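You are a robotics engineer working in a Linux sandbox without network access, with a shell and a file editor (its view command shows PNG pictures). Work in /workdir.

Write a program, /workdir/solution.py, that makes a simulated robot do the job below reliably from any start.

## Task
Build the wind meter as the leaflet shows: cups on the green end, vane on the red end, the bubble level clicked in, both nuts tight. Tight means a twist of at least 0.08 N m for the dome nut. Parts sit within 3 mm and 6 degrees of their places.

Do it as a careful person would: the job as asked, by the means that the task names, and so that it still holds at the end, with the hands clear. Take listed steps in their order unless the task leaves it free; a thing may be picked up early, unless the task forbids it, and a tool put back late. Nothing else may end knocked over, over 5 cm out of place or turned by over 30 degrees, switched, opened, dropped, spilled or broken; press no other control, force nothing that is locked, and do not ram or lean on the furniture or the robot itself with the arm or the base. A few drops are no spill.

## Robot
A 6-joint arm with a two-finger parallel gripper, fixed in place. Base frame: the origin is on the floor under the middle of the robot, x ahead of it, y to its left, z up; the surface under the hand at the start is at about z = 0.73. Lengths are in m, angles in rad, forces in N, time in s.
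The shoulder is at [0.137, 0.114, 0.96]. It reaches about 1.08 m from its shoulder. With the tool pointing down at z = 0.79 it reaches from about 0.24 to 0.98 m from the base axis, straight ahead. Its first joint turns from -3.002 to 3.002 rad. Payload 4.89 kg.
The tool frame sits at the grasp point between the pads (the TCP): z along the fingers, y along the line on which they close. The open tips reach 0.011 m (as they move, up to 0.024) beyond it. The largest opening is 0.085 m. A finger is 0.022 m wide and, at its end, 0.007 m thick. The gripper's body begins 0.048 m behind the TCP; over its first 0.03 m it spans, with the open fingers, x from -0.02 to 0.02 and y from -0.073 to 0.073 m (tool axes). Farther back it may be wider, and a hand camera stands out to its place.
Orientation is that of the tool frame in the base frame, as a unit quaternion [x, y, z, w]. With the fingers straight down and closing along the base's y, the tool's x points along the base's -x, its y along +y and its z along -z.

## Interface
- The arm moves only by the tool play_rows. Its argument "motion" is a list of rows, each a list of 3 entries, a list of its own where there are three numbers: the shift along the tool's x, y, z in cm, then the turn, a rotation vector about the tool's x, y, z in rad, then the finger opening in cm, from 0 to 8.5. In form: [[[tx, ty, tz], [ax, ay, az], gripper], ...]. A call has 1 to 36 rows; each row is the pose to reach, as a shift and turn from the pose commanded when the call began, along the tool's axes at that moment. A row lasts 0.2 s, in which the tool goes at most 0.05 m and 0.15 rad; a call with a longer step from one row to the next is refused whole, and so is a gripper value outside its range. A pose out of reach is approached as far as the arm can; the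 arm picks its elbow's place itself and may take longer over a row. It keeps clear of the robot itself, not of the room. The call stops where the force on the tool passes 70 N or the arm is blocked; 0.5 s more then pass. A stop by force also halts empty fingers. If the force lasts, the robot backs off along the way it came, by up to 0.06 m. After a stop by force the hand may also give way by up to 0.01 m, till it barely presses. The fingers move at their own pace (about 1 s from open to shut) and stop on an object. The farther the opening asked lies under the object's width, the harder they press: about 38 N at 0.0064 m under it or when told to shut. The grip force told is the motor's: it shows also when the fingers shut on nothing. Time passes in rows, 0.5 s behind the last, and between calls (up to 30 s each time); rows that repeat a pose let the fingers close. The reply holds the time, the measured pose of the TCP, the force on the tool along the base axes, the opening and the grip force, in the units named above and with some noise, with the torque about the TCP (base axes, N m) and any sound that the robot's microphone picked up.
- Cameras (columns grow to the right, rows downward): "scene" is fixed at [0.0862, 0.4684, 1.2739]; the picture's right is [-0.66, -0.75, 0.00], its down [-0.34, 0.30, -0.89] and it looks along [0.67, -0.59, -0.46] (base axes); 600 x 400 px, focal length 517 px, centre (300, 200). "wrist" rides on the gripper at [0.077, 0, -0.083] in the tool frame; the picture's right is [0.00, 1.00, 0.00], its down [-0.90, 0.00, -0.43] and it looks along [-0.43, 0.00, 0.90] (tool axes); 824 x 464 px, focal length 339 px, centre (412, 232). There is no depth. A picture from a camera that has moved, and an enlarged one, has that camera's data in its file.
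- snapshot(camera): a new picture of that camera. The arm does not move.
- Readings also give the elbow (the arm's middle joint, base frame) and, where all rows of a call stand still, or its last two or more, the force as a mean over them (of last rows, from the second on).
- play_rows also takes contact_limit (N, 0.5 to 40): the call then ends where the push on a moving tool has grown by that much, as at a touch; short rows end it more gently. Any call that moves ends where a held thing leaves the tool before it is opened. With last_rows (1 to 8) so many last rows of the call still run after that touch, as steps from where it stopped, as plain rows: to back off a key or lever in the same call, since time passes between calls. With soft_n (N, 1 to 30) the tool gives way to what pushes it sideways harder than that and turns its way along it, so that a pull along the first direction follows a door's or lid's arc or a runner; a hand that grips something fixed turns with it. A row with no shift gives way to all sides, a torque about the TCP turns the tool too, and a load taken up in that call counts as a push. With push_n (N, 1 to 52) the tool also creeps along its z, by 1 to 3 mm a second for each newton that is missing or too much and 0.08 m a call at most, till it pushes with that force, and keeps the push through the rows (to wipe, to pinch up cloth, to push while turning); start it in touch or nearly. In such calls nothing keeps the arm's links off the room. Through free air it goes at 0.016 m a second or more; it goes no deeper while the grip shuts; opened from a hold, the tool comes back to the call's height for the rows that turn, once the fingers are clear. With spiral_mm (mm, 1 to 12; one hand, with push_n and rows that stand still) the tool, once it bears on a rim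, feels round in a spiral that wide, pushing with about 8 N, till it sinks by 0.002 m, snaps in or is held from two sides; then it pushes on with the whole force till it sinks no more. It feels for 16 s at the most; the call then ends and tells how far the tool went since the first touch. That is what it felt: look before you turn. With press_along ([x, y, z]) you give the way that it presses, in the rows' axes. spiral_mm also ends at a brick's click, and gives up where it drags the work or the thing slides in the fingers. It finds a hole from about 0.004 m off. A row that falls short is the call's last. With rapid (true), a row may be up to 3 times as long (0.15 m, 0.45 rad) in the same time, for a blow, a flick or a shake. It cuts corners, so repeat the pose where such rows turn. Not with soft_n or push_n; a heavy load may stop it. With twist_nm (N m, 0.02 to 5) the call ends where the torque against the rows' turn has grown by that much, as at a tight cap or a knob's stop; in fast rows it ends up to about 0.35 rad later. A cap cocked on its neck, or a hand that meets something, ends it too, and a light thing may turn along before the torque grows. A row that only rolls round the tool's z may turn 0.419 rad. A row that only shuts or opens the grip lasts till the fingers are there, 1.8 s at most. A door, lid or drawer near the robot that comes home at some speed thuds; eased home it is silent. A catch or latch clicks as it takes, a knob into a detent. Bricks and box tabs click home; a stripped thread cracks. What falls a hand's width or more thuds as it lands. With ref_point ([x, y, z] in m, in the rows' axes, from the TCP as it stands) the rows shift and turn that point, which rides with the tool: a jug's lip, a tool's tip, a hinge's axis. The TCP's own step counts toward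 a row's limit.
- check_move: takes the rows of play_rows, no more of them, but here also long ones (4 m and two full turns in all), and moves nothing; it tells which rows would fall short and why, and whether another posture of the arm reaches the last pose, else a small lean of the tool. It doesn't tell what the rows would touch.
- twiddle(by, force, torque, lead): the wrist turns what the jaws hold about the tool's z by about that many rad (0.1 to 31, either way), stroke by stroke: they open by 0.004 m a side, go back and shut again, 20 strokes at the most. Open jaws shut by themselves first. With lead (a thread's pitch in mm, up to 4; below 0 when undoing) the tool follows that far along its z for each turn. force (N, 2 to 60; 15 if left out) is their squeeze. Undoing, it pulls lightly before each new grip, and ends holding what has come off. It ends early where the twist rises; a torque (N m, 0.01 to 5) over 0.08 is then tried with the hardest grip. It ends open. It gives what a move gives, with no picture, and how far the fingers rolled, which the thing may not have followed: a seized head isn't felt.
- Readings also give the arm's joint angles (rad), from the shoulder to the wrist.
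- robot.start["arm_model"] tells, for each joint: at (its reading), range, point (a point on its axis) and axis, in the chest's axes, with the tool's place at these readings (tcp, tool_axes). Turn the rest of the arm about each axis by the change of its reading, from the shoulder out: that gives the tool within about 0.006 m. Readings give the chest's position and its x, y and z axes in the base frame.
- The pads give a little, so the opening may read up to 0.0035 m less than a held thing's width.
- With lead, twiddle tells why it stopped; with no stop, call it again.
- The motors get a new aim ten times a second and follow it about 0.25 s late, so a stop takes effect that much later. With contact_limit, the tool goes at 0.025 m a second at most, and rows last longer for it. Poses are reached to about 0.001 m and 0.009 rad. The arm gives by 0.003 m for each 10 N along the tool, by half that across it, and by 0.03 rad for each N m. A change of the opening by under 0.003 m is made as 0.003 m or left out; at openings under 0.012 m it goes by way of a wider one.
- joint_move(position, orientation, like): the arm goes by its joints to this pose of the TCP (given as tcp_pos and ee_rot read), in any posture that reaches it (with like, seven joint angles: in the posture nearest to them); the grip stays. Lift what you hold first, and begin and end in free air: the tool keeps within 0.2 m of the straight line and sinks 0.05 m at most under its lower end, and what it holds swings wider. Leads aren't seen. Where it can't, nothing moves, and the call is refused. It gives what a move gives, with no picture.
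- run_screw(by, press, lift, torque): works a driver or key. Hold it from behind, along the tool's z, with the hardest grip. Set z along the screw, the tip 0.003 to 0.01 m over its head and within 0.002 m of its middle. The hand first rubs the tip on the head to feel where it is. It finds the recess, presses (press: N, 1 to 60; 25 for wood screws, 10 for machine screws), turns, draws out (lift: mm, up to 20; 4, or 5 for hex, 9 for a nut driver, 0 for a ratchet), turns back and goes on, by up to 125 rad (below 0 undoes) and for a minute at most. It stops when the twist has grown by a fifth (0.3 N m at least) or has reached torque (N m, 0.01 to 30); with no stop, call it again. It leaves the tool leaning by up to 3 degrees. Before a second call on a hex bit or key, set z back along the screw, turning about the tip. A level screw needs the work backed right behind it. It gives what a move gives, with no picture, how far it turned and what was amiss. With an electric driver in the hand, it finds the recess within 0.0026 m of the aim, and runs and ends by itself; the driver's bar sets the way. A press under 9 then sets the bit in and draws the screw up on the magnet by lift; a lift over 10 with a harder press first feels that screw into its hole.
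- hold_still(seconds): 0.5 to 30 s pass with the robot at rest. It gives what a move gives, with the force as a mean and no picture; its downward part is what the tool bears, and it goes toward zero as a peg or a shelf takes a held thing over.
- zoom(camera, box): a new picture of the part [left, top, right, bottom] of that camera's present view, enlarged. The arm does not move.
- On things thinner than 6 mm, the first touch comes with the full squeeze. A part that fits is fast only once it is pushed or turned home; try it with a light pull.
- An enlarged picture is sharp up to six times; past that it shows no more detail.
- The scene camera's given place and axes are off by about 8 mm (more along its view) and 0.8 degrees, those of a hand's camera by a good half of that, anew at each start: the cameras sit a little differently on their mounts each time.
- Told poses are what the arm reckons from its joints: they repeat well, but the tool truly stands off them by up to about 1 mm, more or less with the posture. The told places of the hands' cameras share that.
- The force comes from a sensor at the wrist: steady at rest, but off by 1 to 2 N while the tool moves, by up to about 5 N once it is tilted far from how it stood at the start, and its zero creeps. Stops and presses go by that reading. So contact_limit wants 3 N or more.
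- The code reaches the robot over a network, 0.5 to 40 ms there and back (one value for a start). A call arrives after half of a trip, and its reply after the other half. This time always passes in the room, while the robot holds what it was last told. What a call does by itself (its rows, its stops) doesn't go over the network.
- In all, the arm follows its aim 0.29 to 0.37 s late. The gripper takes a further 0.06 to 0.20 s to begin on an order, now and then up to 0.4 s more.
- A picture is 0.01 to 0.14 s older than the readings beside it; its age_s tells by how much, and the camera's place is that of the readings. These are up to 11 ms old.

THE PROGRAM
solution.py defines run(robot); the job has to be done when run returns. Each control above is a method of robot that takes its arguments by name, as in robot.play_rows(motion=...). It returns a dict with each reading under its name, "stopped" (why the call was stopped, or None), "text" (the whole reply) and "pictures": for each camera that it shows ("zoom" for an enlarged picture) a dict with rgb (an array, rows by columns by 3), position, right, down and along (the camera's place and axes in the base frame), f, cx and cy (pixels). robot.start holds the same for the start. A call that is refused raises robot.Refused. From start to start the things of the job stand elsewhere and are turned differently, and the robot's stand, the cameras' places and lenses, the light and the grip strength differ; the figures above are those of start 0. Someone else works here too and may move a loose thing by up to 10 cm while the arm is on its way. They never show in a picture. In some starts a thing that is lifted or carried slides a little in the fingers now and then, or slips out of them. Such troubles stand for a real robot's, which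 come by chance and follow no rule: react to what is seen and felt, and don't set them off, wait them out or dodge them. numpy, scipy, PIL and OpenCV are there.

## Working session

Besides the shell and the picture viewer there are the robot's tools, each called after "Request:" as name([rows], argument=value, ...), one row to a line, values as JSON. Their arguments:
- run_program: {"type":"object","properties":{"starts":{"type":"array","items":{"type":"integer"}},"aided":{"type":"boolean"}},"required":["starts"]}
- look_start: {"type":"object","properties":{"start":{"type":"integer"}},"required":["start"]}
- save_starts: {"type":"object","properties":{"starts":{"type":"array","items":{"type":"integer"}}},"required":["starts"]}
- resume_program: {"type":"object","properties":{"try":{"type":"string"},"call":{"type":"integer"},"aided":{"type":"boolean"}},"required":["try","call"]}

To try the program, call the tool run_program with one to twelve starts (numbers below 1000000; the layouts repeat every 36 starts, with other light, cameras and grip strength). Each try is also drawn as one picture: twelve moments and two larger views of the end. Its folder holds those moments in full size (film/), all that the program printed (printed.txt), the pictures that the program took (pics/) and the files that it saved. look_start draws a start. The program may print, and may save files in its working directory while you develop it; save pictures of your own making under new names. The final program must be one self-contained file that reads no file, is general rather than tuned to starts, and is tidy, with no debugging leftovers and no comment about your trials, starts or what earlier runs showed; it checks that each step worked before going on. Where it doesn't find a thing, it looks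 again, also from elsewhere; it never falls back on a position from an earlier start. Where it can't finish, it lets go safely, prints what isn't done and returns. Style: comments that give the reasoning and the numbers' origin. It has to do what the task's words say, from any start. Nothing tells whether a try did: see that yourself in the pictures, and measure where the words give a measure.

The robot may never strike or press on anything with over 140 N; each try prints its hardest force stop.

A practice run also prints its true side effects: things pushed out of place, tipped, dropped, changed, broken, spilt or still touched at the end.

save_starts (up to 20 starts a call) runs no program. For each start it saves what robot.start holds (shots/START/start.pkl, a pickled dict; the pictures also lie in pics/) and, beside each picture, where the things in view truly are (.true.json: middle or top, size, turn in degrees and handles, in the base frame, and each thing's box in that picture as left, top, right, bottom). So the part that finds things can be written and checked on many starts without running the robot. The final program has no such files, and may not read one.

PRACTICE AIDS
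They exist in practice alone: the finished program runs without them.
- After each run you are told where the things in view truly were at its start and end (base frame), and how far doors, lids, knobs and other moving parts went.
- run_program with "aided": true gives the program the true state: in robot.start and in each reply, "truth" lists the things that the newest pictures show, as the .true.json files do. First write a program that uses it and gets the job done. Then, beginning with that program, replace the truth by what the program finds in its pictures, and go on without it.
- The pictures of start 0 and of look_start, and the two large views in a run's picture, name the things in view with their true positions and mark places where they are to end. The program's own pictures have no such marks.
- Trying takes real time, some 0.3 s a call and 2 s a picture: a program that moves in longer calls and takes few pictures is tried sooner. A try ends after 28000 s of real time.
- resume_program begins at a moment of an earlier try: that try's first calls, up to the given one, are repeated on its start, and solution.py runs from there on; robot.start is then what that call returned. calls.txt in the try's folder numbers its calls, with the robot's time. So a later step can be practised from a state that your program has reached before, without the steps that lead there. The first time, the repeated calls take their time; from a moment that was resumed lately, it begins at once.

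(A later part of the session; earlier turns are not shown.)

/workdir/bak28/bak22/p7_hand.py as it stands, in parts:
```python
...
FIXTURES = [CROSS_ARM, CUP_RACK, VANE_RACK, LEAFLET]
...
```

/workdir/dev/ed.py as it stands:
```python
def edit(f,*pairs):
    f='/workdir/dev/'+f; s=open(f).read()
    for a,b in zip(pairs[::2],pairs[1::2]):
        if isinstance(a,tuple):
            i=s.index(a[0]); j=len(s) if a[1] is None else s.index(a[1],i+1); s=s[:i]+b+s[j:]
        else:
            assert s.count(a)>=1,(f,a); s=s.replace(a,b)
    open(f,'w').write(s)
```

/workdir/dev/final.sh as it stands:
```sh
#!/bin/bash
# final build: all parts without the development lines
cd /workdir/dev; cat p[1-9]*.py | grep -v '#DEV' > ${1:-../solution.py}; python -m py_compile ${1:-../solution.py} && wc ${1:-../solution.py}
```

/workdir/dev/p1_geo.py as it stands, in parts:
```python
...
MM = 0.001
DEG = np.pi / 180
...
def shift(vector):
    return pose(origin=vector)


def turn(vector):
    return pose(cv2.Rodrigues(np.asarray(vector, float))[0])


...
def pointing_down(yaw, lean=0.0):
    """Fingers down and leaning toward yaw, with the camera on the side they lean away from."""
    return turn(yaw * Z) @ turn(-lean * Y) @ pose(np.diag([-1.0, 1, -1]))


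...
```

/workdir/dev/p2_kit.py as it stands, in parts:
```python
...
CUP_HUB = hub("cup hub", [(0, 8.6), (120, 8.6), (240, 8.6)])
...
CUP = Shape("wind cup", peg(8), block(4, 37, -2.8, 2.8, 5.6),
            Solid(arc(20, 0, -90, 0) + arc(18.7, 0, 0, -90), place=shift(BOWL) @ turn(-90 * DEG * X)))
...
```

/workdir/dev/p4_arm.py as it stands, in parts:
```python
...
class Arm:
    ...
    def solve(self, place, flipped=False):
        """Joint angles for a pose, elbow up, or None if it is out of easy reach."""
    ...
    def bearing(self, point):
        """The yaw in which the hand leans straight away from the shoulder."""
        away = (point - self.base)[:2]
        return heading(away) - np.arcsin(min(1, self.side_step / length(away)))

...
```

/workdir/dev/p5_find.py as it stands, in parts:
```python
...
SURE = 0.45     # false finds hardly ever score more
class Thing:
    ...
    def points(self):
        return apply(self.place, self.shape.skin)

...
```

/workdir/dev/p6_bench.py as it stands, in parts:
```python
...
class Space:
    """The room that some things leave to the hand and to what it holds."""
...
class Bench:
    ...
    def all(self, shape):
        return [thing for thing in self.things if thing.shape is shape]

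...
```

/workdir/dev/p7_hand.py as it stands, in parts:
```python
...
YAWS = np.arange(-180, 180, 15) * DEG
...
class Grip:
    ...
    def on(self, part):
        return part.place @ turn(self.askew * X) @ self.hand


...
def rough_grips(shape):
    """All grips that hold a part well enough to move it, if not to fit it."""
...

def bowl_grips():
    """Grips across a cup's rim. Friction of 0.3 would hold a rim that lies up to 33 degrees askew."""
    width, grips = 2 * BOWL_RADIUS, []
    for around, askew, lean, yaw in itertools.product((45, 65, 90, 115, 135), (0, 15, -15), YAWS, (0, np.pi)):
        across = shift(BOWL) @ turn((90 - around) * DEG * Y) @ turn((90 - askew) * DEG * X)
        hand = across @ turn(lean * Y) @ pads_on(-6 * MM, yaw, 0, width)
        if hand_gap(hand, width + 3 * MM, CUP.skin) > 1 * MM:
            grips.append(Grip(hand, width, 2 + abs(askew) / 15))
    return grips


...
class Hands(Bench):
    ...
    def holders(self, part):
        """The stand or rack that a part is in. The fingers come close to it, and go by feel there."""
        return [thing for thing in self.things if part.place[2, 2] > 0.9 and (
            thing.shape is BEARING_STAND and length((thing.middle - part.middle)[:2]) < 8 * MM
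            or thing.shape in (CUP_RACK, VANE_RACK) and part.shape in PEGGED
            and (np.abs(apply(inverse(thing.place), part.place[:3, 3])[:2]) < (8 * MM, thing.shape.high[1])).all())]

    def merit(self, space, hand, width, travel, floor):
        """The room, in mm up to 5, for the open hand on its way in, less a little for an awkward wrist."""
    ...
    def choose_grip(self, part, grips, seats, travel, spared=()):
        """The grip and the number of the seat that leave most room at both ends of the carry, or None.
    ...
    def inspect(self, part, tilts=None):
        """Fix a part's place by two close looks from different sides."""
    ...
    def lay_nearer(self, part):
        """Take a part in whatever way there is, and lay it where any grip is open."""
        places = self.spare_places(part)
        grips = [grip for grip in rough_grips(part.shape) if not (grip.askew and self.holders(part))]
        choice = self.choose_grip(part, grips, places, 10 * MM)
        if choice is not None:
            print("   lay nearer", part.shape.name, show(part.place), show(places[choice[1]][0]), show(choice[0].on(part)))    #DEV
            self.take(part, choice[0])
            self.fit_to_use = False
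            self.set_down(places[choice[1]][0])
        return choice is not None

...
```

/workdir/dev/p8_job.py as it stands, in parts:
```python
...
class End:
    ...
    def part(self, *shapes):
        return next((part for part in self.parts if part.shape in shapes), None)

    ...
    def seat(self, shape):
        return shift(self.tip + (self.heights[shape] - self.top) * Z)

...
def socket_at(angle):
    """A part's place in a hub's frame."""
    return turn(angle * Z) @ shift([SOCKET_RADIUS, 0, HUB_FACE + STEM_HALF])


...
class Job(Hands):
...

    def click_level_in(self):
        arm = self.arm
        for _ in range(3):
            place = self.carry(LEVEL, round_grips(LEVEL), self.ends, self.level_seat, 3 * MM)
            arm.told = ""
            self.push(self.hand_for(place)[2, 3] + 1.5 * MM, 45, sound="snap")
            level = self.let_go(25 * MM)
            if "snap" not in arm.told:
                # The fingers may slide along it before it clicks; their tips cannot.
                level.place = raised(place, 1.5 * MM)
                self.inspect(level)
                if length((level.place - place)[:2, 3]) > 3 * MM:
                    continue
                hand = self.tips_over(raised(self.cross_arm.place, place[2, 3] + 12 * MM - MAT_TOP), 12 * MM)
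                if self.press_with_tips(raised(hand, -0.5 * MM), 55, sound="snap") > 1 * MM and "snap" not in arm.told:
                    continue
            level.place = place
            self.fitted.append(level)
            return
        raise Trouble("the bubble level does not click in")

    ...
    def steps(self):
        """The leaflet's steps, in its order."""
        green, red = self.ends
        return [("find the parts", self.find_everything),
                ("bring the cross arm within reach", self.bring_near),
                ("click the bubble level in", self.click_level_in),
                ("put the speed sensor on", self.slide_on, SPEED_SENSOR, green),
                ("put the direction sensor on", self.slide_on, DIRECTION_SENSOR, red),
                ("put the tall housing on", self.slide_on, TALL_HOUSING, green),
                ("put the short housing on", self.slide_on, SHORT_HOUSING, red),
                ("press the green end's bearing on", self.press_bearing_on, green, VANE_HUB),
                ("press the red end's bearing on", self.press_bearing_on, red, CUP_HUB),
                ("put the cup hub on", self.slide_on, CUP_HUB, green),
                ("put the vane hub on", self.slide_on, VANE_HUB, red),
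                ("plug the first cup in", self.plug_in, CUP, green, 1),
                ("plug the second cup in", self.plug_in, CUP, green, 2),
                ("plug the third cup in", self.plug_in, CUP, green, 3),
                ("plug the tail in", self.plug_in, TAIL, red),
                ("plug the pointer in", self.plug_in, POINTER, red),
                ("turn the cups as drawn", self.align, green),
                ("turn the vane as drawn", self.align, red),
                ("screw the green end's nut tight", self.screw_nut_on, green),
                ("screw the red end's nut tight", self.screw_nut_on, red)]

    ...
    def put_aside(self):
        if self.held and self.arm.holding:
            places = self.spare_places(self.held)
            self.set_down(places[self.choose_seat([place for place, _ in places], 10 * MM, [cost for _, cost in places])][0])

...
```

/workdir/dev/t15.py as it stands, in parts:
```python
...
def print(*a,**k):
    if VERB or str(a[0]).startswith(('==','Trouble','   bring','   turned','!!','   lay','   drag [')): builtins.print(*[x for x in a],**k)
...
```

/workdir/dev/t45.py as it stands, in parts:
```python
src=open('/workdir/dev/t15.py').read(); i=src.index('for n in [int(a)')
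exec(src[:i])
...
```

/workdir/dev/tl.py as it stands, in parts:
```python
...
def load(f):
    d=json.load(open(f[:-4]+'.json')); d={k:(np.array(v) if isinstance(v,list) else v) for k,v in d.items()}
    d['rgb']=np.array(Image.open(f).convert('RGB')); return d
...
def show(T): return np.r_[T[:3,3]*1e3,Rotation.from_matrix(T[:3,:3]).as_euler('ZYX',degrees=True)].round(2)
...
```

```bash
cd /workdir/dev; python - <<'E'
exec(open('/workdir/dev/ed.py').read())
edit('p7_hand.py',
'def bowl_grips():','def bowl_grips(arounds=(45, 65, 90, 115, 135), askews=(0, 15, -15), leans=YAWS):',
'itertools.product((45, 65, 90, 115, 135), (0, 15, -15), YAWS, (0, np.pi))','itertools.product(arounds, askews, leans, (0, np.pi))',
"""        choice = self.choose_grip(part, grips, places, 10 * MM)
        if choice is not None:
""","""        choice = self.choose_grip(part, grips, places, 10 * MM)
        if choice is None and part.shape is CUP:    # at the edge of the reach, the gap may be a few degrees wide
            grips = bowl_grips(range(35, 146, 5), (0, 10, -10), np.arange(-180, 180, 5) * DEG)
            choice = self.choose_grip(part, grips, places, 10 * MM)
        if choice is not None:
""")
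edit('p8_job.py',
"""    def click_level_in(self):
""","""    def fetch_far_cups(self):
        \"\"\"To reach far out the wrist comes low over the mat, where the cups' rotor will later be in its way.\"\"\"
        self.put_aside()
        hub = self.green.seat(CUP_HUB) @ turn((self.arm.bearing(self.green.tip) + np.pi / 2) * Z)
        rotor = [Thing(CUP_HUB, hub)] + [Thing(CUP, hub @ socket_at(angle)) for angle in self.green.sockets]
        later = Space(self.arm, rotor + [thing for thing in self.things if thing.shape in FIXTURES])
        for cup in self.all(CUP):
            hands = [(grip.on(cup), grip.width) for grip in rough_grips(CUP)]
            if (cup.score > SURE and self.arm.solve(shift(cup.middle) @ pointing_down(0)) is None and not self.holders(cup)
                    and all(hand[2, 2] > -0.6 or self.merit(later, hand, width, 30 * MM, cup.points[:, 2].min()) == -np.inf
                            for hand, width in hands)):
                self.inspect(cup)
                self.lay_nearer(cup)

    def click_level_in(self):
""",
"""                ("click the bubble level in", self.click_level_in),
""","""                ("fetch any cup that lies far out", self.fetch_far_cups),
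                ("click the bubble level in", self.click_level_in),
""")
edit('p8_job.py',
("        for cup in self.all(CUP):\n            hands = [(grip","                self.inspect(cup)"),
"""        for cup in self.all(CUP):
            upright = shift(cup.middle + 50 * MM * Z) @ pointing_down(self.arm.bearing(cup.middle))
            if cup.score > SURE and not self.holders(cup) and self.arm.solve(upright) is None and all(
                    grip.on(cup)[2, 2] > -0.6
                    or self.merit(later, grip.on(cup), grip.width, 30 * MM, cup.points[:, 2].min()) == -np.inf
                    for grip in rough_grips(CUP)):
""")
E
grep -n "^SURE\|class Thing" -A3 p*.py | head -20
cat > t51.py <<'E'
src=open('/workdir/dev/t15.py').read(); i=src.index('for n in [int(a)')
exec(src[:i])
def ln(s,part): builtins.print('  FETCH',show(part.place).round())
Job.lay_nearer=ln; Job.inspect=lambda s,p: None
Job.steps=lambda s: [0,('f',s.fetch_far_cups)]
Job.overview=lambda s,*a: None; Job.withdraw=lambda s: None
exec(src[i:])
E
python - <<'E'
import pickle
exec(open('/workdir/dev/tl.py').read())
c,m,t=pickle.load(open('/tmp/k30.pkl','rb')); true=pickle.load(open('/tmp/cup30.pkl','rb'))
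t=[(a,true if a=='wind cup' and b[0,3]>1.05 else b) for a,b in t]; pickle.dump((c,m,t),open('/tmp/k30.pkl','wb'))
E
timeout 170 python -u t45.py 30 2>&1 | grep -v "here\|n grips" | cut -c1-200 > /tmp/b1.txt & timeout 100 python -u t51.py 0 1 2 3 4 5 6 7 8 9 10 12 14 16 17 18 19 20 21 22 23 24 25 26 27 28 29 30 2>&1 | grep -v "calls\|added" | cut -c1-120 | tr '\n' ' '; wait; echo; cat /tmp/b1.txt
```

```text
p5_find.py:198:SURE = 0.45     # false finds hardly ever score more
p5_find.py-199-
p5_find.py-200-
p5_find.py:201:class Thing:
p5_find.py-202-    def __init__(self, shape, place, score=1.0):
p5_find.py-203-        self.shape, self.place = shape, place
p5_find.py-204-        self.score = score      # how sure it is that the thing is there
== 0 [0, 0, 92] == 1 [152, 87, 88] == 2 [0, 89, 79] == 3 [0, 0, 55] == 4 [86, 127, 80] == 5 [0, 0, 145] == 6 [68, 95, 83] == 7 [93, 92, 45] == 8 [0, 28, 114] == 9 [0, 0, 122] == 10 [0, 95, 59] == 12 [0, 0, 148] == 14 [0, 0, 86] == 16 [0, 78, 97] == 17 [0, 0, 0] == 18 [84, 136, 93] == 19 [0, 92, 102] == 20 [0, 0, 77] == 21 [0, 0, 93] == 22 [0, 0, 104] == 23 [89, 73, 90] == 24 [0, 0, 92] == 25 [95, 95, 173] == 26 [0, 0, 91] == 27 [56, 84, 71] == 28 [0, 0, 88] == 29 [0, 0, 88] == 30 [0, 0, 90]   FETCH [1090.  257.  734.  120.  -12.   90.] 
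== 30 [0, 0, 90]
   lay nearer wind cup [1090.06  257.11  733.73  119.6   -12.16   90.43] [ 779.1   295.6   742.78 -167.57  -12.66   90.  ] [1051.51  306.35  759.73  171.37   46.89 -178.7 ]
!! slow fetch any cup that lies far out 16
   lay nearer cup hub [933.43 374.06 737.97 -30.32   0.    -0.  ] [ 745.69 -266.25  738.   -121.7     0.      0.  ] [ 931.68  373.6   764.78 -165.32   10.   -180.  ]
  >> wind cup ([16.0, 0.0, 22.0, 180.0, 0.0, 180.0], 12)
  >> wind cup ([16.0, 0.0, 22.0, 180.0, 0.0, 180.0], 12)
   turned -90.0 0.042 [0 0 0] []
  >> vane tail ([16.0, 0.0, 22.0, 180.0, 0.0, 180.0], 12)
  >> vane pointer ([13.0, 0.0, 22.0, 180.0, 0.0, 180.0], 12)
   at [ 928.94 -210.89  764.5   -90.9     0.      0.  ] [ 0.0599 -0.0001  0.9598] [('dome nut', [711.0, -346.0, 738.0, -1.0]), ('dome nut', [726.0, 139.0, 738.0, -1.0]), ('vane tail', [868.0, -97.0, 8
   turned 30.42249725757431 0.042 [0 0 0] []
== calls 648 pics 158 t 824 cpu 57
```

```bash
cd /workdir/dev; ./final.sh; python chk.py | grep -v "unused local" | cut -c1-120; cp ../solution.py ../final_v6.py; grep -n -i "DEV\|open(\|pickle\|truth\|layout\|earlier run" ../solution.py | head; diff ../final_v5.py ../solution.py
```

```text
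  2699  18597 144223 ../solution.py
unused globals {'run', 'BOSS_WIDTH'}
unused methods []
longest 132 prints ['print(f"Trouble: {trouble}")', 'print(f"Done: {steps.pop(0)[0]}.")', 'print("The wind meter is buil
1557c1557
< def bowl_grips():
---
> def bowl_grips(arounds=(45, 65, 90, 115, 135), askews=(0, 15, -15), leans=YAWS):
1560c1560
<     for around, askew, lean, yaw in itertools.product((45, 65, 90, 115, 135), (0, 15, -15), YAWS, (0, np.pi)):
---
>     for around, askew, lean, yaw in itertools.product(arounds, askews, leans, (0, np.pi)):
1854a1855,1857
>         if choice is None and part.shape is CUP:    # at the edge of the reach, the gap may be a few degrees wide
>             grips = bowl_grips(range(35, 146, 5), (0, 10, -10), np.arange(-180, 180, 5) * DEG)
>             choice = self.choose_grip(part, grips, places, 10 * MM)
2339a2343,2357
>     def fetch_far_cups(self):
>         """To reach far out the wrist comes low over the mat, where the cups' rotor will later be in its way."""
>         self.put_aside()
>         hub = self.green.seat(CUP_HUB) @ turn((self.arm.bearing(self.green.tip) + np.pi / 2) * Z)
>         rotor = [Thing(CUP_HUB, hub)] + [Thing(CUP, hub @ socket_at(angle)) for angle in self.green.sockets]
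>         later = Space(self.arm, rotor + [thing for thing in self.things if thing.shape in FIXTURES])
>         for cup in self.all(CUP):
>             upright = shift(cup.middle + 50 * MM * Z) @ pointing_down(self.arm.bearing(cup.middle))
>             if cup.score > SURE and not self.holders(cup) and self.arm.solve(upright) is None and all(
>                     grip.on(cup)[2, 2] > -0.6
>                     or self.merit(later, grip.on(cup), grip.width, 30 * MM, cup.points[:, 2].min()) == -np.inf
>                     for grip in rough_grips(CUP)):
>                 self.inspect(cup)
>                 self.lay_nearer(cup)
> 
2604a2623
>                 ("fetch any cup that lies far out", self.fetch_far_cups),
```

Request:
run_program(starts=[66,32])

```text
start 66: the program ran to its end; ended at 1732 s after 789 calls; force stops 0; side effects: none; picture: runs/048_start66/film.png
truly, at the start (base frame, m): cross arm on its foot middle [0.869, 0.004, 0.806], turned -91.0 degrees; speed sensor middle [0.792, -0.236, 0.742], turned 124.0 degrees; tall housing middle [0.963, -0.056, 0.763], turned -26.0 degrees; ball bearing middle [0.757, 0.185, 0.752], turned -91.0 degrees; cup hub middle [0.935, 0.373, 0.749], turned -150.0 degrees; wind cup middle [1.073, 0.287, 0.736], turned 120.0 degrees; wind cup middle [0.905, 0.255, 0.764], turned 89.0 degrees; wind cup middle [0.843, 0.255, 0.764], turned 89.0 degrees; direction sensor middle [1.004, 0.043, 0.742], turned 103.0 degrees; short housing middle [0.735, 0.003, 0.752], turned -130.0 degrees; ball bearing middle [0.752, -0.175, 0.752], turned -91.0 degrees; vane hub middle [0.703, -0.24, 0.749], turned -149.0 degrees; vane tail middle [0.854, -0.261, 0.783], turned -91.0 degrees; vane pointer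 middle [0.929, -0.239, 0.761], turned -91.0 degrees; dome nut middle [0.727, 0.14, 0.747], turned 108.0 degrees; dome nut middle [0.711, -0.348, 0.747], turned 160.0 degrees
truly, at the end (base frame, m): cross arm on its foot middle [0.865, 0.006, 0.806], turned -92.0 degrees; tall housing middle [0.868, 0.121, 0.815], turned -11.0 degrees; cup hub middle [0.868, 0.121, 0.854], turned 28.0 degrees; wind cup middle [0.829, 0.153, 0.86], turned 148.0 degrees; wind cup middle [0.915, 0.138, 0.86], turned 28.0 degrees; wind cup middle [0.859, 0.071, 0.86], turned -92.0 degrees; short housing middle [0.861, -0.109, 0.804], turned -130.0 degrees; vane hub middle [0.862, -0.109, 0.832], turned -91.0 degrees; vane tail middle [0.863, -0.044, 0.856], turned 89.0 degrees; vane pointer middle [0.86, -0.15, 0.835], turned -91.0 degrees; dome nut middle [0.868, 0.121, 0.875], turned 108.0 degrees; dome nut middle [0.861, -0.109, 0.853], turned -158.0 degrees; bubble level middle [0.865, 0.006, 0.796], turned 177.0 degrees; right bearing peg middle [0.752, -0.175, 0.745], turned -91.0 degrees
Done: find the parts.
Done: bring the cross arm within reach.
Done: fetch any cup that lies far out.
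Done: click the bubble level in.
Done: put the speed sensor on.
Done: put the direction sensor on.
Done: put the tall housing on.
Done: put the short housing on.
Trouble: the vane hub is not where it was
Done: press the green end's bearing on.
Done: press the red end's bearing on.
Done: put the cup hub on.
Done: put the vane hub on.
Trouble: the part slipped out of the fingers
Done: plug the first cup in.
Trouble: the part slipped out of the fingers
Done: plug the second cup in.
Done: plug the third cup in.
Done: plug the tail in.
Done: plug the pointer in.
Done: turn the cups as drawn.
Done: turn the vane as drawn.
Done: screw the green end's nut tight.
Trouble: the part slipped out of the fingers
Done: screw the red end's nut tight.
The wind meter is built.

start 32: the program ran to its end; ended at 1345 s after 622 calls; force stops 0; side effects: none; picture: runs/048_start32/film.png
truly, at the start (base frame, m): cross arm on its foot middle [0.76, -0.096, 0.806], turned -90.0 degrees; speed sensor middle [0.875, -0.224, 0.742], turned 75.0 degrees; tall housing middle [0.581, -0.087, 0.763], turned -142.0 degrees; ball bearing middle [0.646, 0.084, 0.752], turned -90.0 degrees; cup hub middle [0.585, 0.045, 0.749], turned -59.0 degrees; wind cup middle [0.88, 0.202, 0.746], turned 82.0 degrees; wind cup middle [0.794, 0.155, 0.764], turned 90.0 degrees; wind cup middle [0.599, 0.183, 0.744], turned -179.0 degrees; direction sensor middle [0.842, -0.137, 0.742], turned -100.0 degrees; short housing middle [0.602, -0.342, 0.752], turned -74.0 degrees; ball bearing middle [0.645, -0.276, 0.752], turned -90.0 degrees; vane hub middle [0.829, -0.437, 0.749], turned -32.0 degrees; vane tail middle [0.747, -0.361, 0.783], turned -90.0 degrees; vane pointer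 middle [0.822, -0.338, 0.761], turned -90.0 degrees; dome nut middle [0.625, 0.307, 0.747], turned -8.0 degrees; dome nut middle [0.607, -0.491, 0.747], turned -95.0 degrees
truly, at the end (base frame, m): cross arm on its foot middle [0.756, -0.095, 0.806], turned -92.0 degrees; tall housing middle [0.76, 0.021, 0.815], turned -127.0 degrees; cup hub middle [0.759, 0.02, 0.854], turned -92.0 degrees; wind cup middle [0.721, 0.052, 0.86], turned 148.0 degrees; wind cup middle [0.751, -0.029, 0.86], turned -92.0 degrees; wind cup middle [0.806, 0.038, 0.86], turned 28.0 degrees; short housing middle [0.752, -0.21, 0.804], turned -61.0 degrees; vane hub middle [0.752, -0.209, 0.832], turned -89.0 degrees; vane tail middle [0.751, -0.145, 0.856], turned 91.0 degrees; vane pointer middle [0.752, -0.25, 0.835], turned -89.0 degrees; dome nut middle [0.752, -0.21, 0.853], turned -44.0 degrees; dome nut middle [0.76, 0.02, 0.875], turned -50.0 degrees; bubble level middle [0.756, -0.095, 0.796], turned 12.0 degrees; right bearing peg middle [0.645, -0.276, 0.745], turned -90.0 degrees; green kit board middle [0.741, -0.096, 0.734], turned -90.0 degrees; left bearing peg middle [0.646, 0.084, 0.745], turned -90.0 degrees
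Done: find the parts.
Done: bring the cross arm within reach.
Done: fetch any cup that lies far out.
Done: click the bubble level in.
Done: put the speed sensor on.
Done: put the direction sensor on.
Done: put the tall housing on.
Done: put the short housing on.
Done: press the green end's bearing on.
Done: press the red end's bearing on.
Done: put the cup hub on.
Done: put the vane hub on.
Done: plug the first cup in.
Done: plug the second cup in.
Done: plug the third cup in.
Done: plug the tail in.
Done: plug the pointer in.
Done: turn the cups as drawn.
Done: turn the vane as drawn.
Done: screw the green end's nut tight.
Done: screw the red end's nut tight.
The wind meter is built.
```

```bash
cd /workdir; cmp solution.py runs/048_start32/solution.py && echo "same as last run"
```

```text
same as last run
```

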